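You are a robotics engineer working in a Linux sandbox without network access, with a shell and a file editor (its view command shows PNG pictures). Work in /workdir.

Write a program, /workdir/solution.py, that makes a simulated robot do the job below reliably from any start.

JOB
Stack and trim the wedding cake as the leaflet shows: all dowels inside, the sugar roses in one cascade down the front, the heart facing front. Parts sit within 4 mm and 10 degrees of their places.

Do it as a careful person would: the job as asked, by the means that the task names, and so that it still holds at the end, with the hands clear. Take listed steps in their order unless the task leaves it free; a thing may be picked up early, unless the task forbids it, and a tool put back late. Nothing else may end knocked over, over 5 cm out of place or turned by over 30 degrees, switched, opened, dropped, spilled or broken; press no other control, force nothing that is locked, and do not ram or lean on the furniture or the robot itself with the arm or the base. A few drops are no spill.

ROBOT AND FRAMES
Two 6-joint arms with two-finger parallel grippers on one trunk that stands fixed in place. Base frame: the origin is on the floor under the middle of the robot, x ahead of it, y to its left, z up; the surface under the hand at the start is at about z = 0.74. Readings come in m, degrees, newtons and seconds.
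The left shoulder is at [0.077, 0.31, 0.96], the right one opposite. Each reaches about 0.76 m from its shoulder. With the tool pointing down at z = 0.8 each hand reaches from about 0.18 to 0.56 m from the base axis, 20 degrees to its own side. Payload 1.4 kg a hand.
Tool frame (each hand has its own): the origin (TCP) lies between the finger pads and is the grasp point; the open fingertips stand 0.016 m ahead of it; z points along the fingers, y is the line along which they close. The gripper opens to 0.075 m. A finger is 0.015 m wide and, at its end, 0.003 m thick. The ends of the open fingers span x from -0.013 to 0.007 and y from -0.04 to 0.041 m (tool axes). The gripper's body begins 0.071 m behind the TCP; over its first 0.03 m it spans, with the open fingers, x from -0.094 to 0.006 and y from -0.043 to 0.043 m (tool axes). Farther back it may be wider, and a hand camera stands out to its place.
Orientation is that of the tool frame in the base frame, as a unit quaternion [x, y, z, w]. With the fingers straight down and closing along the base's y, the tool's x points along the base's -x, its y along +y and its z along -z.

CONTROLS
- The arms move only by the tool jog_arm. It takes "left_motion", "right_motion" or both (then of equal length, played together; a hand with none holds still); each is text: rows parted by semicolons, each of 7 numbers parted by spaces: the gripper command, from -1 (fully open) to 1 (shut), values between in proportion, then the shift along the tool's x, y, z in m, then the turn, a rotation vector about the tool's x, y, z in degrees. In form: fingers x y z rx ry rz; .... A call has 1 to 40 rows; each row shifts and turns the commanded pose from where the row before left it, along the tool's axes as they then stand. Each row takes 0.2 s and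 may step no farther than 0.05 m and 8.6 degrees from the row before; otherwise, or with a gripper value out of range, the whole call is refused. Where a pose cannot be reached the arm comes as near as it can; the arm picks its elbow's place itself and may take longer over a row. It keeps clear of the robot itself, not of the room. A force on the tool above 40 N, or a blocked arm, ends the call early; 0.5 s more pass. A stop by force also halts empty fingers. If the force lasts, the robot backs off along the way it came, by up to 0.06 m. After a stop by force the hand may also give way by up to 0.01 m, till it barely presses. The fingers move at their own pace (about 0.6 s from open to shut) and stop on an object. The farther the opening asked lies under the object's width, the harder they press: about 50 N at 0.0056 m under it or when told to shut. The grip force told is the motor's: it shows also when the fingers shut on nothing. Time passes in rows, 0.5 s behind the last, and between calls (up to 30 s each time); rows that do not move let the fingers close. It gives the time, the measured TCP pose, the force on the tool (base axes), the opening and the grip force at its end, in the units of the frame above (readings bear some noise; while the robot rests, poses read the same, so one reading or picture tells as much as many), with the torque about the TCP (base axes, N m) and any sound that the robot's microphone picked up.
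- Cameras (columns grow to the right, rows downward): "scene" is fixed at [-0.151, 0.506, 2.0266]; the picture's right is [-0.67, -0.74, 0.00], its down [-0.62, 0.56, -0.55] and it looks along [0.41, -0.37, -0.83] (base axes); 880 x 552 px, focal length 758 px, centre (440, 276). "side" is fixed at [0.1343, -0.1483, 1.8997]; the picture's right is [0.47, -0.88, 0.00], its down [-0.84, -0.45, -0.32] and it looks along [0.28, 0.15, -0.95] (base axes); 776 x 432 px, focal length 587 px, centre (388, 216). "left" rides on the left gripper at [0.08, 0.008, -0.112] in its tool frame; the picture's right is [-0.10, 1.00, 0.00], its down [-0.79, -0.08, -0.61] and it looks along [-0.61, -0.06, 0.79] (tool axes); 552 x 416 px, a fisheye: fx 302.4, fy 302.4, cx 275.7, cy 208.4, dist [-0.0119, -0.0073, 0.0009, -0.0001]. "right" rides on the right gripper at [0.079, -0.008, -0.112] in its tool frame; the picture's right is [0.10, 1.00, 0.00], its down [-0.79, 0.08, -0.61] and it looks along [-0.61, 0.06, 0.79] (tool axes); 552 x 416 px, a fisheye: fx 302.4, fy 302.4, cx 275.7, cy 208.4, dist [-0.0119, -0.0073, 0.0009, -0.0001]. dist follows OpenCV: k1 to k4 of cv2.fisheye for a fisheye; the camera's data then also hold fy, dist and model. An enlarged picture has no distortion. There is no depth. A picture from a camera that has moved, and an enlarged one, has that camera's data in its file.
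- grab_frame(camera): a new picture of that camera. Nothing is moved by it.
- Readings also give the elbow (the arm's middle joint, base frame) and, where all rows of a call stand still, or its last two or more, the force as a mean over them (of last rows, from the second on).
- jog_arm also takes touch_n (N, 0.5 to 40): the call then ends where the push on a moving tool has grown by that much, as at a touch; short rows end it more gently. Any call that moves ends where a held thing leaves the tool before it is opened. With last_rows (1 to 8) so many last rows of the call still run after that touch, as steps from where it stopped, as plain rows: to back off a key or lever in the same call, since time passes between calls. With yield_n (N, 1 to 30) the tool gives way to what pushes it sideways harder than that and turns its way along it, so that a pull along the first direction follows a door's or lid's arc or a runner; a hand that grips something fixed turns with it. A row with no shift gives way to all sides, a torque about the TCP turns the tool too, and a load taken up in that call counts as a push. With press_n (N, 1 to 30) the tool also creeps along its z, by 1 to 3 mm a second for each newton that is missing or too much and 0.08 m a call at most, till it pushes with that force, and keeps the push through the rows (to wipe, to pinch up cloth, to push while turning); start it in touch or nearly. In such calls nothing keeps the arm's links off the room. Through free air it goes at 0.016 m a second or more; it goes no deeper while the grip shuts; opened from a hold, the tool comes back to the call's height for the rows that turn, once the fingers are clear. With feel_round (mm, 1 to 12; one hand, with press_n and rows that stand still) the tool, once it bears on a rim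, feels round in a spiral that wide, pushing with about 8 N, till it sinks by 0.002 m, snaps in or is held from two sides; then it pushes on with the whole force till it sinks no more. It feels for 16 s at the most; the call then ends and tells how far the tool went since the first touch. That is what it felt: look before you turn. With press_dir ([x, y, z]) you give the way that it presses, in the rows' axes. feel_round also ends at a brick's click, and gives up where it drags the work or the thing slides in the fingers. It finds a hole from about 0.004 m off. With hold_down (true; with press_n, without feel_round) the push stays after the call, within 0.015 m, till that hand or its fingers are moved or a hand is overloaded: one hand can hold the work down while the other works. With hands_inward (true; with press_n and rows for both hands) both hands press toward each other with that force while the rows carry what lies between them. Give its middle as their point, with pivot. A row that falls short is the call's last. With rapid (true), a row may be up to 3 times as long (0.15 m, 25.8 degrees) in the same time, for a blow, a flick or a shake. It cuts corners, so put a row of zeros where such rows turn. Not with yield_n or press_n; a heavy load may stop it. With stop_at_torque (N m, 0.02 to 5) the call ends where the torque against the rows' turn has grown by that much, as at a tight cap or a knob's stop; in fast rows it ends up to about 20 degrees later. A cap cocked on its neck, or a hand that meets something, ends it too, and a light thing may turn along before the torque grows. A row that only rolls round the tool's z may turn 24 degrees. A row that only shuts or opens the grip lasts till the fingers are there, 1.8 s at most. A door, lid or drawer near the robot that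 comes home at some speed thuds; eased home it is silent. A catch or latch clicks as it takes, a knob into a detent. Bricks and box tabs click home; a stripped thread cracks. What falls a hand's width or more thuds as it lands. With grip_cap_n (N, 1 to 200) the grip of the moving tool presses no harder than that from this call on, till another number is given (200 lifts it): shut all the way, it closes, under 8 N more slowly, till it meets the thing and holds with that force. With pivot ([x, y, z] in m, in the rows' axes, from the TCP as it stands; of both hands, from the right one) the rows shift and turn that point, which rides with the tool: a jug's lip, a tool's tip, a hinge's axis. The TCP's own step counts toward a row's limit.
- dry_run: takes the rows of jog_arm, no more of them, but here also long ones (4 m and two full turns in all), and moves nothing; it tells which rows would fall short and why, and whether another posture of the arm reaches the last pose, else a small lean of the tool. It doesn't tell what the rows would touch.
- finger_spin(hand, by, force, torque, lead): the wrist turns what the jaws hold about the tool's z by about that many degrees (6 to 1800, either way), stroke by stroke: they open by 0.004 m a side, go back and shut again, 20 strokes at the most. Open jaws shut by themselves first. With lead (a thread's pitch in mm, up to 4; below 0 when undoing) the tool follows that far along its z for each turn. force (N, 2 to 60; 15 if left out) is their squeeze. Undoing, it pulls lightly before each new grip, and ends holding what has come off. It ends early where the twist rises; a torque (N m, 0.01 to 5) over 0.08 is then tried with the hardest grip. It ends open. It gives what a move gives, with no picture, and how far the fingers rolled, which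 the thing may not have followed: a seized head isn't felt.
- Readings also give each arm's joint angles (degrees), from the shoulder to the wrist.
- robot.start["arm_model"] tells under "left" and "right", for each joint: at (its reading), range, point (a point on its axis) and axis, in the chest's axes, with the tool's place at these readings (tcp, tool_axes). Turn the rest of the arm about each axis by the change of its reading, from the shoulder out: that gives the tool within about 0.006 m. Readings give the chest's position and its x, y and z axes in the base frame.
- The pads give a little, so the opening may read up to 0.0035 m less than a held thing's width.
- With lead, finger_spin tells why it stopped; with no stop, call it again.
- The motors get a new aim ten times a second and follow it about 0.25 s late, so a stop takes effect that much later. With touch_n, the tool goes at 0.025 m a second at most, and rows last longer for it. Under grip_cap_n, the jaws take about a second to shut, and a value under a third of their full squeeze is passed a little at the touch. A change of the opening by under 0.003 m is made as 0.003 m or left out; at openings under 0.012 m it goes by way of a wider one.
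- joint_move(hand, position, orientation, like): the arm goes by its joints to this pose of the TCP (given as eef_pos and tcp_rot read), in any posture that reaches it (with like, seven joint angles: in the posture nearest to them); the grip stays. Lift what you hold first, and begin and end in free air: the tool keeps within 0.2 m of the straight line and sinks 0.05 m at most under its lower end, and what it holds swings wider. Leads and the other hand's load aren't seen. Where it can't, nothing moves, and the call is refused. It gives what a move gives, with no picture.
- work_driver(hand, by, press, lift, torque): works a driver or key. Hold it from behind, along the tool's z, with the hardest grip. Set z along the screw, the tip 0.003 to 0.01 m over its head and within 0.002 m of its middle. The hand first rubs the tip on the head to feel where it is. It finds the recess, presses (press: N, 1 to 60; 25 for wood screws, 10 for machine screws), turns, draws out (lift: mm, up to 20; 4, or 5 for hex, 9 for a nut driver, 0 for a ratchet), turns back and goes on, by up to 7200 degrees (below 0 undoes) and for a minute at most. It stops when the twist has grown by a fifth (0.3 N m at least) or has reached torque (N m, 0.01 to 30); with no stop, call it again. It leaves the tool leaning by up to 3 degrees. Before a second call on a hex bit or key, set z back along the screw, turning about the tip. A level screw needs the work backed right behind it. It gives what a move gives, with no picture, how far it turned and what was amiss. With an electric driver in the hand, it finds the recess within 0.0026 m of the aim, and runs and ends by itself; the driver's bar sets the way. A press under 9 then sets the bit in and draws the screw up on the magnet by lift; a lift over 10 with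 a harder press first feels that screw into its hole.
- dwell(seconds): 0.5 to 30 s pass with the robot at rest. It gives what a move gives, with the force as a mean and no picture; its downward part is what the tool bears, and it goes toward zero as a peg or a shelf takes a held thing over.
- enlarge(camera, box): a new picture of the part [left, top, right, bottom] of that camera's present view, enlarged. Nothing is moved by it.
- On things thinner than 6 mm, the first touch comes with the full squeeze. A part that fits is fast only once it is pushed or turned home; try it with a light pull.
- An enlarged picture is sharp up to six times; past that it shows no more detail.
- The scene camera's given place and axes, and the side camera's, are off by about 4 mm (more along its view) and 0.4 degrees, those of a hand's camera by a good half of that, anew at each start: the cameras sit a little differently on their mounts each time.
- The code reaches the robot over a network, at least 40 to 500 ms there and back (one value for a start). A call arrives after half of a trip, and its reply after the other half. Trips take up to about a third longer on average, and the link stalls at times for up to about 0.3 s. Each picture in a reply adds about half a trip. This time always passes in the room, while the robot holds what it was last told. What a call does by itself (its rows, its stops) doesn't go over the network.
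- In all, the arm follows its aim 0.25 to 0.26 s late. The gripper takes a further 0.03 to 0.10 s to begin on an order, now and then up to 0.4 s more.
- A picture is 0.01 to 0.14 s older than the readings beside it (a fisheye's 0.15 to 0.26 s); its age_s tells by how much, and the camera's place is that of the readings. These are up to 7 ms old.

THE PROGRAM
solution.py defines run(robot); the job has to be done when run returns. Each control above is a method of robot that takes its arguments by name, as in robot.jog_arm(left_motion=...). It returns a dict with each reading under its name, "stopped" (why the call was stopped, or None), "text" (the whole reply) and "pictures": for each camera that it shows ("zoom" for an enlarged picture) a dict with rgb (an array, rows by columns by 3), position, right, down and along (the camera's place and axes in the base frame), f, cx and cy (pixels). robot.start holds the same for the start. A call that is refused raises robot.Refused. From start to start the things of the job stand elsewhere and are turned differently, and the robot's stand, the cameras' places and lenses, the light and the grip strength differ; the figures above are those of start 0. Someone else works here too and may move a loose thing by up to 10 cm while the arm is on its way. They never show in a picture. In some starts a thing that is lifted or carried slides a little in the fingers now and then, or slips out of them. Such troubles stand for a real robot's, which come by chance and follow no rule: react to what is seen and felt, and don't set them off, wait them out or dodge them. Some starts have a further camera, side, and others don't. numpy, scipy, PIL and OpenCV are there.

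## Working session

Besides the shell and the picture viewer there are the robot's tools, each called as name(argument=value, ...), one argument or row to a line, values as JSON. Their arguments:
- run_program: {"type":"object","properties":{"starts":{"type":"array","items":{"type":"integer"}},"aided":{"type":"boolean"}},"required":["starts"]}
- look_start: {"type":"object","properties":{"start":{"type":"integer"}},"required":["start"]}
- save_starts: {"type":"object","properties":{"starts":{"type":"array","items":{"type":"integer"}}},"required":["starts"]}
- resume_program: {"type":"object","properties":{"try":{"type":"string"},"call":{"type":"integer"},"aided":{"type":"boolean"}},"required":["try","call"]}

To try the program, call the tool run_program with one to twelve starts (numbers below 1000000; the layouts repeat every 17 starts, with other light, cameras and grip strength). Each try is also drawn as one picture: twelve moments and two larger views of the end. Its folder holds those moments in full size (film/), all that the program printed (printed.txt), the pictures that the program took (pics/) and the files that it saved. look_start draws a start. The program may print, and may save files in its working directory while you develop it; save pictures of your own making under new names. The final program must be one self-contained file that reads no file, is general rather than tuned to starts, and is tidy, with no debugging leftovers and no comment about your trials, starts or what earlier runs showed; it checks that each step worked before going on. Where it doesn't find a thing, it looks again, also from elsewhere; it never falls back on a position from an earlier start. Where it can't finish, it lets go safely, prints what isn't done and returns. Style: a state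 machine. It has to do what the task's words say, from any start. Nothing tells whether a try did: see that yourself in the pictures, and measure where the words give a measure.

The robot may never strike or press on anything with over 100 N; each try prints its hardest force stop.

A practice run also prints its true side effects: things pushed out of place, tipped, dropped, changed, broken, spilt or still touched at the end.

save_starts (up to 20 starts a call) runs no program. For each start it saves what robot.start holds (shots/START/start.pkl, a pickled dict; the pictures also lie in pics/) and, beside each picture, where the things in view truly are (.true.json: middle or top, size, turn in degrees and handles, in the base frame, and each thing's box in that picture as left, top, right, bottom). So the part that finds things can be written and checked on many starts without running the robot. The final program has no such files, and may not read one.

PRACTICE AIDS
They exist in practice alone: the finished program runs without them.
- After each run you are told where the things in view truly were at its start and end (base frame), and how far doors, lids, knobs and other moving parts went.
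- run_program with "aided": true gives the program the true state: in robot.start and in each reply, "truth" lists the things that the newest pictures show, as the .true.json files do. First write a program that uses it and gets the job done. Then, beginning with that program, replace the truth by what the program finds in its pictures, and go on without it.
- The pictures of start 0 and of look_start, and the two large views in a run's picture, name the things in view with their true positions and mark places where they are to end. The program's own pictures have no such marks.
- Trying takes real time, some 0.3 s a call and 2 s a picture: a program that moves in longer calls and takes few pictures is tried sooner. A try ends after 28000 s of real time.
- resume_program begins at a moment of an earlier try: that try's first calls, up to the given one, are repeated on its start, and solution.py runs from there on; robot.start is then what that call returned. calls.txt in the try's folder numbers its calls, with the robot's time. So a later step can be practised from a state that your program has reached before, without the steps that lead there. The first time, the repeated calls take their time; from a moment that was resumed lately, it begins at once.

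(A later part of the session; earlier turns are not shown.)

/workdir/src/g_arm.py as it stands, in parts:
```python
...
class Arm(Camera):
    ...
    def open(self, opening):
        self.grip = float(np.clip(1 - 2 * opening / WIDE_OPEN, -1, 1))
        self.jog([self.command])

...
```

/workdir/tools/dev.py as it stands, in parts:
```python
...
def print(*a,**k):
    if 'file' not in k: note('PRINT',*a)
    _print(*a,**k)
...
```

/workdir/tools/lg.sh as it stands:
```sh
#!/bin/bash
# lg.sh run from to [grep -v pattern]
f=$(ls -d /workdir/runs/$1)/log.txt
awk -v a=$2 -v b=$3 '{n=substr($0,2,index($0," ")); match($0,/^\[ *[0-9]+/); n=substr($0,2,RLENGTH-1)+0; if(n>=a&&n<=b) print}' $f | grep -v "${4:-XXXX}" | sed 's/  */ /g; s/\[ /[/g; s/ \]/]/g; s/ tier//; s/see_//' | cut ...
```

```bash
cd /workdir && python tools/sm.py '045*' | grep -E "^#|<|\*|e[2-9]|n[0-9][0-9]" | cut -c1-220; python tools/sm.py '045_start210' '045_start217' | cut -c1-150
```

```text
# 045_start210
11 lod L [0.4 0.6 -7.2] t0.1 y-1.4 n8 e2 q92/95/75/93 h0.62@0.9
378 blr R [-0.2 -0.8 -8.4] t0.9 y0.2 n5 e1 q79/85/74/75 <395 In step 'carry': the large tier is not in sight.> h0.44@-0.2
560 heT R [-0.6 0.4 -9.3] t1.6 y-0.1 n5 e1 q81/85/83/78 h0.78@0.0 <598 The cake is finished.>
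# 045_start211
170 met* L  n0 e0 q99/99/99/99 
457 pir L [-0.4 0.2 -8.5] t1.6 y-0.4 n10 e2 q72/64/69/56 seek3 h0.51@0.3
514 blr R [-0.6 -0.9 -9.4] t1.1 y0.1 n14 e2 q88/89/67/78 h0.40@0.4
644 heT R [-0.3 0.3 -4.4] t0.7 y-0.2 n5 e1 q83/85/74/79 h0.76@0.0 <683 The cake is finished.>
# 045_start212
237 shd L [0.1 0.6 -12.2] t1.2 y0.2 n10 e1 q87/84/56/55 seek1 h0.40@36.8
566 heT R [-0.4 -0.2 -9.2] t1.2 y-0.2 n4 e1 q83/75/78/83 h0.79@-0.0 <600 The cake is finished.>
# 045_start213
182 met* L  n0 e0 q99/99/99/99 
610 heF* R  n0 e0 q99/99/99/99 
626 heT R [-0.3 0.1 -7.9] t0.9 y-0.7 n4 e1 q86/86/87/77 h0.76@0.2 <660 The cake is finished.>
# 045_start214
552 heT R [0.4 -0.5 -6. ] t0.1 y-0.3 n4 e1 q80/81/74/79 h0.76@-0.1 <586 The cake is finished.>
# 045_start215
170 met* L  n0 e0 q99/99/99/99 
422 pir R [0.4 -0.3 -7.9] t0.6 y0.5 n10 e1 q88/90/74/82 h0.43@-0.1
473 blr R [-0.9 -0.4 -8.2] t0.9 y-0.2 n10 e2 q81/70/69/64 seek1 h0.39@-0.4
598 heT R [-0.2 -0.2 -10.2] t1.2 y1.0 n5 e1 q83/91/75/82 h0.76@0.1 <636 The cake is finished.>
# 045_start216
168 met* L  n0 e0 q99/99/99/99 
193 met R  n0 e0 q99/99/99/99 <212 stopped in row 7 (right hand): the held thing left the tool; the comma> <212 In step 'grip': the medium tier has slipped out of the fingers.>
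591 heT R [0.1 0.4 -9.1] t1.5 y0.3 n4 e1 q83/80/80/80 h0.78@-0.0 <625 The cake is finished.>
# 045_start217
171 met* L  n0 e0 q99/99/99/99 
336 shd L [-0.1 0.7 -6.2] t0.8 y0.8 n13 e2 q89/92/58/87 h0.54@0.9
639 heT R [-0.5 -0. -8. ] t0.9 y-0.5 n4 e1 q83/91/86/82 h0.78@0.1 <674 The cake is finished.>
# 045_start225
20 lod L [-0.5 -0.2 -7.5] t1.6 y-0.3 n7 e2 q95/97/88/93 h0.62@0.9
106 lod L [-0.8 0.1 -7.9] t1.0 y0.4 n20 e2 q92/94/86/85 h0.18@3.0
435 blr R [0. -0.6 -8.1] t1.6 y0.4 n11 e1 q93/92/76/77 h0.51@-0.5
630 heT R [-0. 0.1 -10.4] t1.0 y0.7 n5 e1 q82/85/80/80 h0.75@-0.0 <667 The cake is finished.>
# 045_start235
12 lod L [-0.5 0.4 -13.9] t0.1 y1.1 n8 e2 q96/95/86/81 h0.62@0.9
171 met L [0.2 0.2 -1.8] t2.8 y-0.7 n8 e2 q88/91/94/75 h0.96@-0.0
338 smt* R  n0 e0 q99/99/99/99 
455 pir R [-0.7 -0.3 -8. ] t1.1 y0.6 n10 e1 q86/93/73/82 h0.43@-0.1
623 heT R [-0.6 0.1 -6.7] t0.6 y0.3 n7 e1 q81/90/79/78 h0.76@-0.1 <666 The cake is finished.>
# 045_start210
11 lod L [0.4 0.6 -7.2] t0.1 y-1.4 n8 e2 q92/95/75/93 h0.62@0.9
56 lod L [0.2 0.2 -6.1] t0.5 y-0.1 n4 e1 q94/99/82/90 h0.30@2.9
89 lod L [0.5 -0.6 -6.1] t1.1 y0.0 n6 e1 q94/96/78/81 h0.18@3.0
128 lod L [0.4 -0.1 -7.9] t0.6 y0.1 n4 e1 q96/97/91/95 h0.62@0.9
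161 met L [0.1 1.2 -1.7] t1.6 y-1.0 n7 e1 q91/91/66/69 seek1 h0.93@-0.1
212 shd L [-0.7 0.2 -5.5] t1.1 y1.0 n5 e1 q95/93/47/78 h0.54@0.9
248 shd L [-0.4 0.2 -7.2] t1.1 y-0.3 n5 e1 q92/93/68/76 h0.54@0.9
284 shd L [0.1 0.2 -8.2] t0.3 y-0.6 n4 e1 q91/90/57/92 h0.62@0.9
317 smt R [0.2 0.3 -1.4] t0.7 y-0.4 n9 e1 q91/90/85/91 h0.95@-0.1
378 blr R [-0.2 -0.8 -8.4] t0.9 y0.2 n5 e1 q79/85/74/75 <395 In step 'carry': the large tier is not in sight.> h0.44@-0.2
422 pir R [-0.1 -0.8 -8.1] t0.8 y-0.1 n5 e1 q79/86/75/81 h0.48@-0.4
458 blr R [-0.5 -0.3 -8.6] t1.4 y-0.5 n5 e1 q82/88/79/79 h0.32@-0.4
494 pir R [0.4 0.2 -8.9] t0.9 y-0.0 n4 e1 q80/86/77/78 h0.55@-0.5
527 blr R [0.3 -0.3 -5.7] t0.4 y-0.5 n4 e1 q72/83/75/74 h0.34@0.1
560 heT R [-0.6 0.4 -9.3] t1.6 y-0.1 n5 e1 q81/85/83/78 h0.78@0.0 <598 The cake is finished.>
# 045_start217
13 lod L [-0.6 0.6 -7.1] t0.2 y-0.9 n7 e1 q92/97/73/86 h0.62@0.8
57 lod L [0.4 0.7 -6.6] t0.6 y-0.4 n7 e1 q95/98/89/89 h0.30@2.9
99 lod L [-0.3 0.7 -6. ] t0.8 y0.2 n6 e1 q93/97/87/93 h0.18@3.0
138 lod L [0.1 0.8 -5.6] t0.7 y0.2 n4 e1 q94/96/87/95 h0.16@75.1
171 met* L  n0 e0 q99/99/99/99 
203 met R  n0 e0 q99/99/99/99 
206 met L [0.1 -0.9 -1.6] t1.9 y0.3 n6 e1 q90/90/48/72 h0.86@0.2
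255 shd L [0.5 0.4 -8.4] t2.0 y0.2 n5 e1 q92/91/64/76 h0.62@0.9
291 shd L [-0.4 -0.1 -8.2] t1.9 y-0.4 n8 e1 q89/91/61/59 seek1 h0.41@3.4
336 shd L [-0.1 0.7 -6.2] t0.8 y0.8 n13 e2 q89/92/58/87 h0.54@0.9
396 smt R [0. -0. -2.5] t0.6 y-0.1 n4 e1 q84/90/85/96 h0.97@-0.7
434 blr R [-0.4 -0.3 -6.5] t1.2 y-0.1 n7 e1 q77/87/80/83 h0.57@0.2
476 pir R [0.2 0.2 -9.6] t0.7 y-0.0 n4 e1 q85/93/72/87 h0.48@-0.4
511 blr R [0.3 -0.4 -8.7] t0.5 y-0.1 n9 e1 q84/87/75/87 h0.55@0.2
559 pir R [-0.3 -0.1 -7.3] t0.4 y0.2 n5 e1 q77/70/69/74 h0.34@0.0
597 blr R [-1.7 -0.5 -9.5] t0.6 y-0.9 n7 e1 q72/55/60/77 h0.37@-0.3
639 heT R [-0.5 -0. -8. ] t0.9 y-0.5 n4 e1 q83/91/86/82 h0.78@0.1 <674 The cake is finished.>
```

View /workdir/runs/045_start210/film.png

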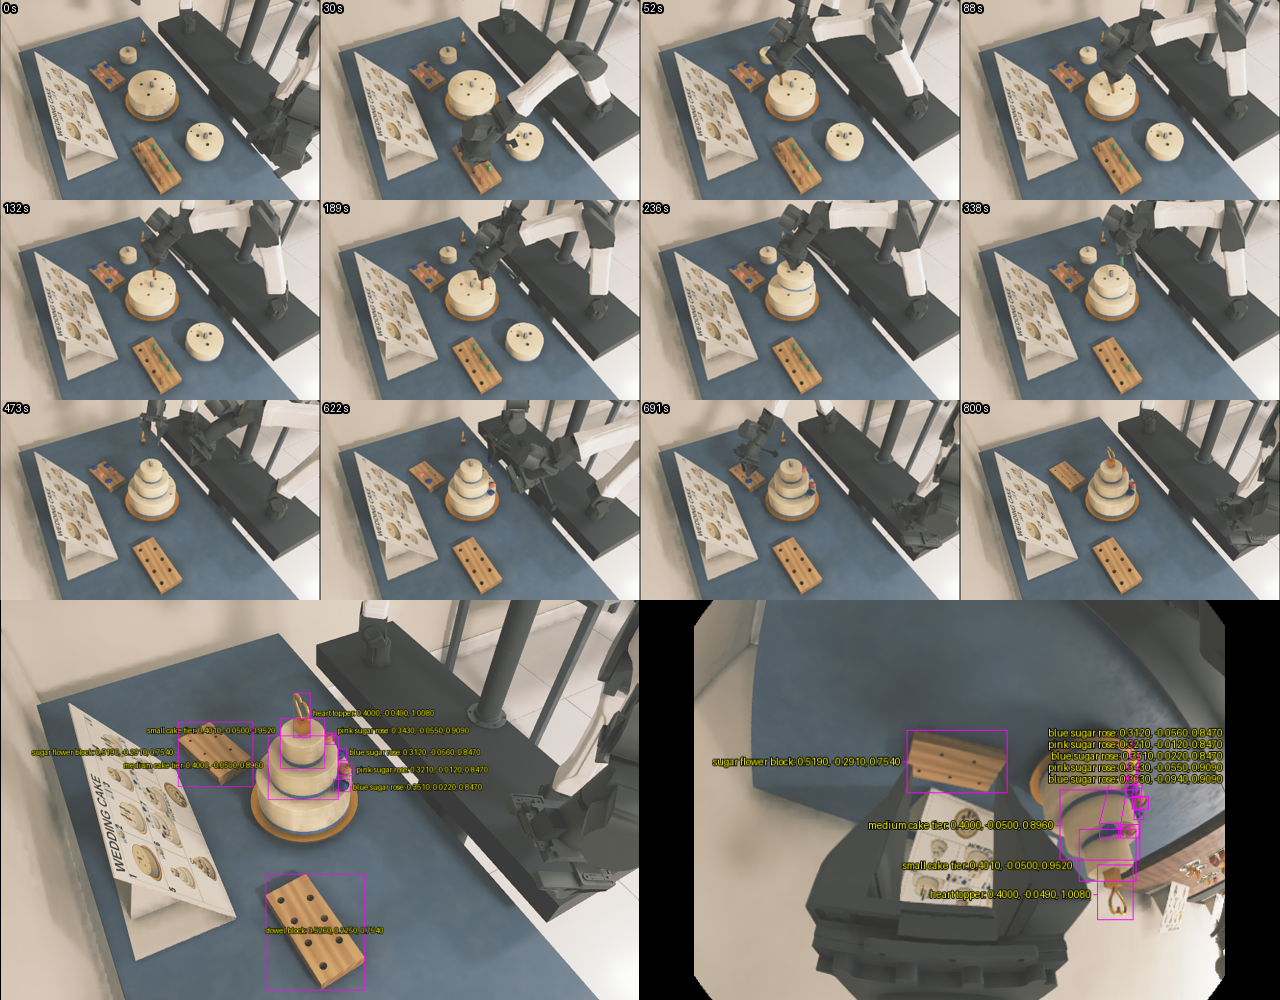

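```bash
cd /workdir && grep -E " F \[" runs/045_start217/log.txt | awk '{print $1,$2,$3,$4,$5}{for(i=1;i<=NF;i++) if($i=="F"){printf "     "; for(j=i;j<=NF;j++) printf "%s ",$j; print ""}}' | paste - - | head -80; cat > tools/mv.py <<'E'
import sys,re,glob,numpy as np
for run in sorted(sum((glob.glob('/workdir/runs/'+a) for a in sys.argv[1:]),[])):
    pos={}; held=set()
    for l in open(run+'/log.txt'):
        m=re.match(r'\[ *(\d+) +(\d+)\] *(.*)',l)
        if not m: continue
        n,t,s=m.groups()
        m=re.match(r'search \w+ (.*?) \(array\(\[(.*?)\]\), (-?\d+)',s) or re.match(r'locate \w+ (.*?) q .* at \[(.*?)\] (\S+)',s)
        if m:
            name,p,y=m.group(1),np.array([float(x) for x in m.group(2).replace(',',' ').split()]),float(m.group(3))
            if name in pos and np.linalg.norm(p-pos[name][0])>22 and name not in held: print(run[-12:],n,name,pos[name][0][:2],'->',p[:2],pos[name][1],y)
            pos[name]=p,y; held.discard(name)
        if s.startswith('plan'): cur=' '.join(s.split()[1:3]).replace(' True','').replace(' False','')
        if s.startswith('close'): held.add(cur)
E
python tools/mv.py '03[6-9]*' '04*'
```

```text
[ 26 31] go left	     F [ 0.4 0.3 -2.1] 
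[ 50 56] go left	     F [ 0.3 -0.8 1.3] 
[ 53 59] go left	     F [1.1 0.2 1.7] 
[ 68 84] go left	     F [ 0.8 -0.3 -2.5] 
[ 92 106] go left	     F [ 0.3 -1.3 2.5] 
[ 95 108] go left	     F [ 1.3 -1.3 2.9] 
[110 132] go left 1	     F [-0.4 0.5 -2.3] 
[131 152] go left 1	     F [-0.3 -0.3 2.4] 
[134 154] go left 1	     F [ 0.1 -0.6 1.8] 
[149 178] go left 1	     F [ 0. -0.1 -1.8] 
[164 196] go left 1	     F [-0.1 -0.7 2.2] 
[167 198] go left 1	     F [ 0.3 -0.6 2. ] 
[197 241] go left 1	     F [-0.3 -0.8 -7.2] 
[199 248] go left 1	     F [-0.5 -1.2 0.4] 
[227 297] go left 1	     F [ 0.7 0.5 -8.5] 
[248 319] go left 1	     F [ 4.1 -6.1 -1. ] 
[266 346] go left 1	     F [-0.2 1.4 -1.9] 
[284 365] go left 1	     F [ 0.6 -1.4 2.3] 
[287 367] go left 1	     F [ 0.9 -0.3 1.4] 
[302 392] go left 1	     F [-1. -0.8 -3. ] 
[329 419] go left 1	     F [ 5.1 -2.5 2.3] 
[332 422] go left 1	     F [ 1.4 -0.7 0.4] 
[347 448] go left 1	     F [ 0.3 0.5 -2.1] 
[371 471] go left 1	     F [ 1.2 -3.4 3. ] 
[374 473] go left 1	     F [ 2.1 -2.3 0.3] 
[389 483] go left 1	     F [0.7 0.9 1. ] 
[392 485] go left 1	     F [2.1 0.8 1.4] 
[411 515] go right 1	     F [ 0. 0.3 -4.5] 
[427 538] go right 1	     F [ 2.3 0.1 -0.5] 
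[445 566] go right 1	     F [-0.2 1.2 -3.1] 
[469 590] go right 1	     F [-0.7 0.4 0.5] 
[472 592] go right 1	     F [-0.2 1.4 0.7] 
[489 619] go right 1	     F [-0.1 1. -2.9] 
[504 637] go right 1	     F [-0.3 -0.5 0.9] 
[507 639] go right 1	     F [0.9 0.9 2.6] 
[522 664] go right 1	     F [-0.5 0.4 -2.4] 
[552 692] go right 1	     F [ 0.5 -0.6 1.1] 
[555 694] go right 1	     F [ 0. -1.2 2. ] 
[572 719] go right 1	     F [ 0.2 -0.7 -2.1] 
[590 740] go right 1	     F [-0.1 0. 1.1] 
[593 742] go right 1	     F [0.6 0.4 1.2] 
[608 765] go right 1	     F [ 0.2 -0.3 -3. ] 
[632 790] go right 1	     F [ 0.2 -0.1 2.9] 
[635 792] go right 1	     F [0.7 0.4 1.5] 
[650 820] go right 1	     F [-0.1 0.4 -3.5] 
[666 842] go right 1	     F [4.7 0.9 1.9] 
[669 844] go right 1	     F [4.5 1.2 1.9] 
036_start107 169 medium tier [377.9 251.8] -> [331.  230.3] -40.0 -41.0
036_start108 314 small tier [ 377.  -372.4] -> [ 360.2 -340.8] -9.0 -7.5
036_start108 316 small tier [ 360.2 -340.8] -> [ 336.4 -293.7] -7.5 -6.3
036_start109 190 medium tier [357.  266.9] -> [351.4 335.9] -84.0 37.0
036_start109 192 medium tier [351.4 335.9] -> [346.3 358.7] 36.8 -82.0
044_start219 172 medium tier [370.3 227. ] -> [354.  325.7] -19.0 -17.0
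044_start544 284 medium tier [341.8 140.5] -> [407.  128.9] 42.9 43.0
045_start217 206 medium tier [268.8 158.2] -> [337.6 199.9] 59.0 53.0
```

```bash
cd /workdir && W=190 tools/lg.sh 045_start210 378 412 "zzz"; python tools/ovm.py 2 640 045_start210:391,395
```

```text
[378 478] go left 1 [270. 440. 1040.] [-25. 15.] err [1.7 2.4 3.8] 0.8 w 74.9
[378 478] ===== choose
[378 478] plan blue rose True right 5.1 [-6.3 40.] -20
[378 478] ===== approach
[379 486] go right 6 [555.3 -341.5 839.] [-6.3 40.] err [-1.8 2.6 -1.] 0.8 w 33.6
[380 486] locate right flower block q 0.87 [-0. 0. 0.] [-0. -0. 0.] at [519.8 -296.4 768.] 14.1 corr [-0.9 -4.5 -4.3] [-0.2 1.4 0.9]
[380 486] ===== grip
[382 490] go right 1 [554.6 -347.4 822.] [-5.9 40.] err [-1.1 1. -2.7] 0.4 w 44.4
[383 490] register right flower block q 0.90 [-0. -1.8 -0.5] [-0.2 -0. -0.]
[384 491] go right 1 [554.6 -347.4 804.] [-5.9 40.] err [-0.7 0.3 -0.6] 0.5 w 44.4
[385 491] register right flower block q 0.88 [-0.2 0.3 -0.] [0.3 -0. 0.1]
[385 491] grasp miss [-3.9 0.1 -5.4]
[386 493] go right 1 [554.6 -347.4 797.] [-5.9 40.] err [0.1 -1.2 0.2] 0.4 w 44.4
[387 493] register right flower block q 0.88 [0.3 0.1 -0.1] [-0.1 0. -0.]
[387 493] grasp miss [-0.1 -1.4 -0.2]
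[388 495] close right w 29.0 11.2
[389 497] go right 1 [554.5 -348.6 826.9] [-6.1 40.1] err [1.6 -0.7 -1.4] 0.2 w 29.0 F [-0.7 -0.1 -2.9]
[389 497] ===== carry
[390 503] go right 6 [306.6 26.4 919.9] [-40.2 40.1] err [-0.2 0.8 6.1] 0.9 w 29.0
[391 503] locate right large q 0.90 [-6.9 7.5 -5.8] [3. 1.1 0.5] at [400.3 -50.5 850.] -0.1 corr [5.2 -5.7 -3.5] [1.3 -1.3 0.3]
[392 504] post [5.2 5.6 6.1 6.2] [-100. 45.]
[394 508] go left 1 [376.3 214.9 966.1] [-100. 45.] err [-1.9 -4.5 -0.2] 0.8 w 74.9
[395 508] locate TROUBLE the large is not in sight q 0.46 [10.3 1.2 -32.2] [-1.1 -2.1 2.6]
[395 508] PRINT In step 'carry': the large is not in sight.
[395 508] ===== recover
[396 512] go right 1 [312.4 24.7 931.3] [-40.4 42.5] err [1.6 4.2 3.8] 1.1 w 29.0 F [-0.3 -4.4 -1.6]
[396 512] ===== carry
[397 516] go left 1 [270. 440. 1040.] [-25. 15.] err [1. -0.9 0.9] 0.9 w 74.9
[398 518] go right 1 [306.6 26.4 919.9] [-40.2 40.1] err [-0.9 0.2 -4.5] 0.8 w 29.0
[399 518] locate right large q 0.96 [0.3 0.4 0.4] [-0. -0.1 0.] at [400.3 -50.5 850.] -0.1 corr [5. -6. -3.7] [1.4 -1.2 0.3]
[400 519] post [5.5 6.4 6.5 6.6] [-100. 45.]
[402 524] go left 1 [376.3 214.9 966.1] [-100. 45.] err [0.8 -0.9 1.2] 0.9 w 74.9
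[403 524] locate left large q 0.82 [13.3 15.5 -22.9] [3.1 -4.2 0.8] at [400.3 -50.5 850.] -0.1 corr [6. -0.2 -0.7] [1.9 -0.4 0.2]
[405 524] orbit right -0.5
[405 524] orbit left -0.6
[405 524] together q [93 88 79 88] sq [100. 100.] off [-5.5 1.8 44.5] lean 40.5 H [-0. -0. -0.5]
[405 524] miss [-41.5 0.1 20.4] tilt 0.3 yaw 0.3
[406 528] go right 1 [346.6 26.1 906.5] [-40.3 40.5] err [1.5 0.4 2.9] 0.9 w 29.0
[408 528] orbit right -0.8
[408 528] orbit left 0.0
[408 528] together q [92 89 81 78] sq [100. 100.] off [-5.8 2.1 44.4] lean 40.7 H [0. 0. -0.7]
[408 528] miss [0.8 1.6 15.3] tilt 1.4 yaw -0.2
[408 528] ===== align
[409 530] go right 1 [346.3 25.4 898.5] [-40.4 39.9] err [-1.6 -2.1 -3.6] 0.6 w 29.0
[411 530] together q [82 89 81 85] sq [100. 100.] off [-5.4 2.2 44.2] lean 40.5 H [-0.1 -0.2 0.3]
[411 530] miss [-1.5 -2.4 -0.] tilt 1.0 yaw 0.0
[412 532] go right 1 [346.5 25.7 898.3] [-40.1 40.1] err [0.1 -0.2 1.] 0.1 w 29.0
```

View /workdir/my/m1.png

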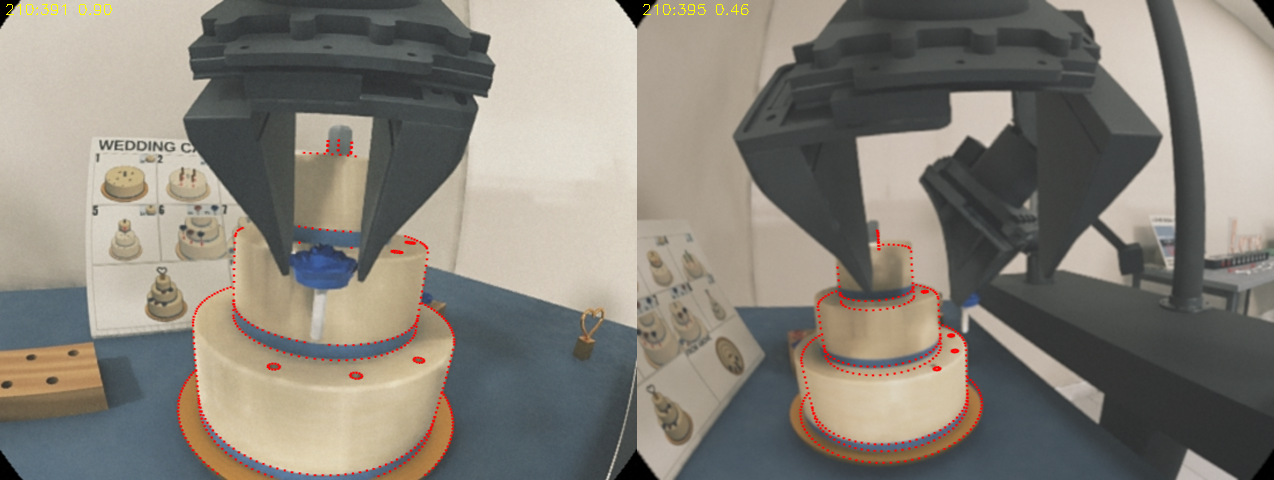

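```bash
cd /workdir && grep -l "slipped" runs/0[34]*/log.txt | while read f; do echo "## $f"; grep -B7 "PRINT.*slipped" $f | cut -c1-210; done 2>&1 | tail -120
```

```text
## runs/030_start104/log.txt
## runs/037_start113/log.txt
[215   296] close right w 15.1 2.3
[217   300] close right w 14.9 3.7
[219   303] close right w 14.2 7.2
[221   306]   go right 1 [317.1 149.7 849.4] [103.3  31.7] err [-0.4 -2.4 -8. ] 1.3 w 13.9 F [ 0.1  1.3 -7.3]
[221   306] ===== carry
[222   309] STOP stopped in row 6 (right hand): the held thing left the tool; the commanded pose is now the measured one
[222   309]   go right 6 [ 418.6 -129.1  984.4] [45.  31.7] err [-114.5  253.2    1.4] 58.4 w 0.0
[222   309] PRINT In step 'carry': the medium tier has slipped out of the fingers.
## runs/041_start104/log.txt
[ 32    38] close right w 14.9 4.3
[ 34    41] close right w 14.9 3.4
[ 36    44] close right w 14.6 4.5
[ 38    47]   go right 1 [366.3 114.2 851.2] [51.9 32. ] err [-4.  -5.2 -6.2] 1.5 w 14.6 F [-0.6 -0.2 -7.6]
[ 38    47] ===== carry
[ 39    50] STOP stopped in row 12 (right hand): the held thing left the tool; the commanded pose is now the measured one
[ 39    50]   go right 6 [ 425.  -102.8  986.2] [45.3 32. ] err [-18.   82.6  48.5] 4.6 w 0.0
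[ 39    50] PRINT In step 'carry': the medium tier has slipped out of the fingers.
## runs/041_start117/log.txt
[ 89    94] grasp miss [1.5 0.6 0.8]
[ 90    97] close left w 14.4 3.2
[ 92   101]   go left 1 [ 324.1 -102.6  844.2] [-48.4  40.2] err [-0.6  0.8  0.8] 0.3 w 14.4 F [ 0.9 -1.1 -3.8]
[ 92   101] ===== carry
[ 93   104] STOP stopped in row 10 (left hand): the held thing left the tool; the commanded pose is now the measured one
[ 93   104] SOUND ['heard: thud, thud']
[ 93   104]   go left 6 [ 491.1   13.8 1041.2] [-44.7  40.2] err [-136.9  -98.1   48.1] 4.1 w 0.0
[ 93   104] PRINT In step 'carry': the small tier has slipped out of the fingers.
## runs/043_start113/log.txt
[117   173] close right w 14.9 2.8
[119   176] close right w 14.9 3.0
[121   178] close right w 14.9 3.1
[123   181] close right w 14.6 3.6
[125   184] close right w 13.9 6.6
[127   189] STOP stopped in row 7 (right hand): the held thing left the tool; the commanded pose is now the measured one
[127   189]   go right 1 [ 318.1 -382.6  843.8] [-47.8  31.8] err [ 4.4 -0.6  4. ] 1.2 w 0.0 F [ 0.3 -0.1 -0.3]
[127   189] PRINT In step 'grip': the small tier has slipped out of the fingers.
## runs/043_start115/log.txt
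[117   170] close right w 13.7 7.8
[119   173] close right w 13.5 6.2
[120   175]   go right 1 [ 394.7 -553.2  843.9] [-1.3 32.1] err [-0.9  1.   0.4] 0.1 w 13.5 F [ 0.9  0.  -4.7]
[120   175] ===== carry
[121   179] STOP stopped in row 11 (right hand): the held thing left the tool; the commanded pose is now the measured one
[121   179] SOUND ['heard: thud']
[121   179]   go right 6 [ 397.6  -51.7 1040.9] [45.  32.1] err [  -2.6 -501.8   -5.4] 46.3 w 0.0
[121   179] PRINT In step 'carry': the small tier has slipped out of the fingers.
## runs/044_start544/log.txt
[248   302] close left w 14.8 4.0
[250   305] close left w 14.1 6.8
[252   308] close left w 13.7 6.1
[253   309]   go left 1 [384.2 206.2 832.2] [45.7 27.8] err [-1.2  0.8  1.1] 0.4 w 13.7 F [ 0.  -0.4 -7.1]
[253   309] ===== set_down
[254   312] STOP stopped in row 6 (left hand): the held thing left the tool; the commanded pose is now the measured one
[254   312]   go left 6 [330.4 138.6 840.2] [-74.5  27.8] err [56.2 60.4 41.8] 109.9 w 0.0
[254   312] PRINT In step 'set_down': the medium tier has slipped out of the fingers.
## runs/045_start216/log.txt
[204   332] close right w 16.3 5.9
[206   335] close right w 14.8 4.1
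[208   338] close right w 14.6 4.8
[210   341] close right w 13.7 7.5
[211   342] close right w 13.7 6.5
[212   346] STOP stopped in row 7 (right hand): the held thing left the tool; the commanded pose is now the measured one
[212   346]   go right 1 [323.1 141.7 850.5] [107.2  32.4] err [ 8.2 10.9 22.1] 3.5 w 0.0 F [-0.3  0.1 -0.5]
[212   346] PRINT In step 'grip': the medium tier has slipped out of the fingers.
```

```bash
cd /workdir && cat runs/043_start115/printed.txt; tail -3 runs/043_start115/calls.txt | cut -c1-200; cat tools/sl.py; python tools/sl.py '04[2-5]*' | tail -40
```

```text
In step 'carry': the small tier has slipped out of the fingers.
The cake is finished.
173 254.2 s enlarge
174 258.8 s jog_arm
175 262.9 s jog_arm
import glob,re,sys
H={'long':68,'short':50,'medium':20,'small':20,'blue':45,'pink':45,'heart':29}
for f in sorted(sum((glob.glob('/workdir/runs/%s/log.txt'%a) for a in sys.argv[1:]),[])):
    out=[]; cur=[]; k=None
    def flush():
        if cur:
            z=[c[0]-H[k] for c in cur[:9]]; l=[c[1]-L for c in cur[:9]]
            out.append('%s%+.0f%+.0f'%(k[0]+k[1]*(k[0]=='s'),z[0],z[-1])+('/%+.0f°'%max(l,key=abs) if max(map(abs,l))>5 else ''))
    for l in open(f):
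        if '] plan ' in l: flush(); cur=[]; k=l.split('] plan ')[1].split()[0]; L=float(re.search(r'\[ *\S+ +(\S+) *\] -?\d+$',l.strip()).group(1))
        m=re.search(r'see_together q.*off \[(.*?)\] lean (\S+)',l)
        if m: cur.append((float(m.group(1).split()[2]),float(m.group(2))))
    flush(); print(f.split('/')[-2][-12:].replace('start',''),' '.join(out))
042_115 l-0-0 l+0+1 l-1-1 l-1-1 m-1-1 sh-3-2 sh-2-2 sh-1-1 sm-1-1 b-2-2 p-1-1 b-2-3 p-1-1 b-1-1 h-2-2
042_116 l-2-2 l+0+0 l+1+2 l-1-1 m-1+0 sh+1+1 sh-1-0 sh-2-2 sm+2+3 b+1+1 b-1-1 p-2-2 b-1-2 p-2-2 b-2-2 h-1-1
042_117 l+0+0 l+0+0 l+0+2 l-3-2 m-0+0 sh+0+0 sh-0-0 sh-1-1 sm+0+0 b+2-1 p+0+0 b-1-1 p+0+0 b-1-1 h-1-1
042_119 l-3-2 l-4-4 l-1-1 l+0-0 m-0-0 sh-1-0 sh-0-0/-7° sh-0-0 sm-2-2 b-0+0 p-0-0 b+0+0 p-1-2 b-2-2 h-1-1
042_120 l-3-3 l+0+0 l-3-2 l+1+1 m-0-1 sh-2-2 sh-0-0 sh-0+0 sm+0-0 b-1-1 p-2-3 b+0-0 p-2-2 b-1-2 h+2+2
042_123 l-2-2 l-3-3 l-1-1 l-1-1 m+0+1 sh-1-0 sh-1-0 sh+0+0 sm+0+0 b-1-1 p-2-2 b-2-2 p+0-0 b-1-1 h-4-4
043_104 m+0+2 sm-2-1
043_111 m+0+1 sm+3+3
043_113 m+9+9 sm-2-2
043_115 m+1+2 sm-1-1
043_116 m-1-1 sm+5+5
043_117 m+0+2 sm+3+3
043_118 m-0+0 sm-2-2
043_119 m+0+0
044_205 l-2-2 l-0-0 l-1-1 l-0-0 m+1+3 sh-2-2 sh+2+2 sh-0-0 sm-1-1 b-1-1 p+2+2 b+1+1 p-1-1 b-1-2 h-1-1
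044_206 l-2-2 l-2-2 l-0-0 l-1-1 m-2-1 sh-2-1 sh+1+2 sh-0-0 sm-1-1 b+1+0 p-1-2 b-2-2 p+1+1 b-1-2 h-1-1
044_207 l-0+3 l-2-1 l-1-1 l-1-1 m+3+4 sh-1-1 sh-3-2 sh-0-0 sm-2-2 b-1-0 p-1-1 b-1-1 p+2+2 b+4+4 h+3+3
044_208 l+0+1 l-1-1 l-1-1 l-2-2 m-1-1 sh-0+0 sh+3+4 sh+0+1 sm-1-1 b+0-0 p-0-0 b-0-0 p-2-2 b-1-2 h-4-4
044_209 l+0+1 l+1+1 l+1+1 l-1-1 m-1-0 sh+0+0 sh-1-1 sh-0-0 sm-1-1 b-1-2 p-2-2 b-1-2 p-2-2 b-1-1 h-1-1
044_218 l+0+0 l-1-1 l-1-1 l-2-2 m+0+1 sh-0+1 sh+1+2 sh-1-1 sm-1-1 b-1-2 p+0-0 b-0-0 p-2-2 b-2-2 h-0-0
044_219 l+1+1 l-1-1 l-3-3 l-2-2 m+0+0 sh+1+2 sh-1-1 sh-1-1 sm-1-0 b-0-1 p-3-3 b-1-1 p-0-0 b-1-1 h+5+4
044_220 l-2-2 l-2-2 l+1+1 l+2+2 m-0+0 sh-2-1 sh-2-2 sh-0+0 sm-1-1 b-0-1 b-2-2 p-1-1 b+1+0 p-1-1 b-0-0 h+0+0
044_544 l-1-0 l-4-2 l-1-1 l-2-2 m+1+2 sh+1+1 sh-4-3 sh-2-1 sm-0-0 b+1+1 p-0-0 b-2-2 p-1-1 b+0+0 h-0-0
045_210 l-1-1 l-0+0 l-2-2 l-2-2 m-2-2 sh-2-2 sh-1-0 sh-2-2 sm-2-2 b-0-1 p-2-2 b-1-1 p-1-1 b-1-2 h-1-1
045_211 l-2-2 l-1-1 l-1-2 l+2+2 m+2+3 sh-2-2 sh-1-1 sh-2-2 sm-1-1 b-0-1 p-0-1 b-1-2 p-2-2 b-1-1 h-1-1
045_212 l+2+2 l-2-2 l-1-0 l-1-1 m-0+0 sh+1+2 sh-1-1 sh-2-2 sm+0+0 b-1-1 p-1-1 b-0-0 p-1-1 b-1-1 h-1-1
045_213 l-1-1 l-1-1 l+1+0 l-2-2 m+2+3 sh-0+0 sh-2-1 sh-2-1 sm-1-1 b+1+1 p-1-1 b-2-2 p-1-1 b+0+0 h-2-2
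045_214 l+0+0 l-1-0 l-2-2 l-2-2 m+1+2 sh-1-0 sh-4-3 sh-0+0 sm+1+1 b+2+2 p-2-2 b-2-2 p+0+0 b-2-2 h+0+1
045_215 l-1-0 l-2-2 l-2-2 l-1-1 m-0+0 sh-0+0 sh+1+1 sh-3-3 sm-2-2 b-2-2 p-0-0 b-0-1 p-0-0 b-1-1 h+2+2
045_216 l-1-0 l-0-0 l+2+2 l-2-2 m-1-0 sh+0+1 sh-0+0 sh+0+1 sm-2-2 b-1-1 p-2-2 b-1-1 p-0-0 b-2-2 h-1-1
045_217 l+1+4 l+1+1 l+1+0 l-1-1 m+2+3 sh-2-1 sh-2-2 sh-0-1 sm+0+0 b+0+0 p-0-0 b-1-1 p-1-1 b-0-1 h-3-2
045_225 l-1-1 l-1-0 l-1-1 l-0+0 m+3+4 sh-1-0 sh+1+2 sh+1+1 sm-3-4 b-2-2 p-2-2 b-2-2 p-1-1 b-2-2 h-2-1
045_235 l-1-1 l-1-1 l-4-4 l-1-1 m+0+2 sh+0+1 sh+0+1 sh+0+1 sm-2-2 b-1-1 p-1-1 b+0+0 p+1+1 b+0-0 h-1-1
```

```bash
cd /workdir && cp -r src src_old/v25 && cat tools/rp.py && cat tools/lg.sh && cat tools/s1.py | head -40
```

```text
"""offline replay: job state at a checkpoint, arm readings and pictures of later calls"""
import os,sys,glob,json,re,pickle,types,cv2,numpy as np
os.makedirs('/tmp/rp',exist_ok=True); os.chdir('/tmp/rp'); sys.path.insert(0,'/workdir/tools')
exec(''.join(open(f).read() for f in sorted(glob.glob('/workdir/src/*.py')))+open('/workdir/tools/dev.py').read())
from ov import pic_files; from mont import mont
_LOG=sys.stdout if os.environ.get('V') else _LOG; print=_print
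_ST['robot0']=types.SimpleNamespace(start=pickle.load(open(glob.glob('/workdir/shots/*/start.pkl')[0],'rb')))
def reply_of(run,n):
    last=None
    for l in open(run+'/texts.txt'):
        k=int(l.split()[0])
        if k>n: break
        if 'eef_pos' in l: last=l
    return {k:json.loads(v) for k,v in re.findall(r'(\w+_(?:eef_pos|tcp_rot|grip_width)): (\[[^\]]*\]|[\d.]+)',last)}
def picture(run,n):
    f=pic_files(run)[n]; d=json.load(open(f[:-4]+'.json')); d['rgb']=cv2.imread(f)[:,:,::-1]; return d
class Fake:
    def __init__(s,run,ns): s.run,s.ns=run,list(ns); s.Refused=KeyError
    def grab_frame(s,camera): n=s.ns.pop(0); _ST['n']=n; return {'pictures':{camera:picture(s.run,n)}}
    def enlarge(s,camera,box): n=s.ns.pop(0); _ST['n']=n; return {'pictures':{'zoom':picture(s.run,n)}}
def at(run,n,pics=None):
    """the job as it was just before picture n (from the last snapshot or checkpoint before it)"""
    run=glob.glob('/workdir/runs/'+run)[0]; k=max(int(os.path.basename(f)[:-4]) for f in glob.glob(run+'/ck/*.pkl') if int(os.path.basename(f)[:-4])<n)
    _ST['robot']=Fake(run,pics or range(n,n+9)); name,job=restore(run+'/ck/%d.pkl'%k); r=reply_of(run,n)
    if k<n-1:
        for a in job.arms: a.take(r)
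    return job
def draw(view,models,size=None):
    im=view.colours[:,:,::-1].clip(0,255).astype(np.uint8).copy(); k=(size or im.shape[1])/im.shape[1]; im=cv2.resize(im,None,fx=k,fy=k,interpolation=cv2.INTER_CUBIC)
    for m,c in zip(models,[(0,0,255),(0,200,0),(255,0,255)]):
        u=view.project(m.edges(view.eye,6*length(view.eye-m.solids[0].middle)/view.f/k)[0])
        for p in u[view.shows(u)]: cv2.circle(im,tuple(np.round(((p+.5)*k-.5)*16).astype(int)),9,c,-1,cv2.LINE_AA,4)
    return im[::-1,::-1].copy()
#!/bin/bash
# lg.sh run from to [grep -v pattern]
f=$(ls -d /workdir/runs/$1)/log.txt
awk -v a=$2 -v b=$3 '{n=substr($0,2,index($0," ")); match($0,/^\[ *[0-9]+/); n=substr($0,2,RLENGTH-1)+0; if(n>=a&&n<=b) print}' $f | grep -v "${4:-XXXX}" | sed 's/  */ /g; s/\[ /[/g; s/ \]/]/g; s/ tier//; s/see_//' | cut -c1-${W:-150}
exec(open('/workdir/tools/v2.py').read())
from lay import truth
def true_poses(n):
    T=truth(n); o={}
    for t in T:
        c=np.array(t['centre']); nm=t['name']
        for k,key in (('large','large'),('medium','medium'),('small','small'),('heart','heart'),('flower block','block')):
            if k in nm: o[key]=(c,t['yaw']+90)
    D=[t for t in T if 'long' in t['name']]
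    if len(D)==4: o['rack']=(np.mean([t['centre'] for t in D],0)-polar(0.025,D[0]['yaw']+90),D[0]['yaw']+90)
    return o
if __name__=='__main__':
  W=World(); out={}
  for n in range(17):
    s=pickle.load(open('shots/%d/start.pkl'%n,'rb')); tp=true_poses(n)
    for cam in ('scene','side'):
        v=View(s['pictures'][cam]); line='%2d %-5s'%(n,cam); t0=time.time()
        for key in ('large','medium','small','rack','block','heart'):
            th=getattr(W,key); T,q=find(v,th,(0.5,0),0.66,(0.004,0.5)); out[n,cam,key]=(T,q)
            if q>0.65: v=v.behind([th.whole().moved(T)])
            if T is None: line+=' | %-14s'%'-'
            elif key in tp: line+=' | %.2f %4.0f %4.0f'%(q,length((T[:3,3]-tp[key][0])[:2])*1000,wrap(yaw_of(T)-tp[key][1],th.period))
            else: line+=' | %.2f %.2f %.2f %.0f'%(q,*T[:2,3],yaw_of(T))
        print(line,'%.1fs'%(time.time()-t0))
  pickle.dump(out,open('my/survey.pkl','wb'))
```

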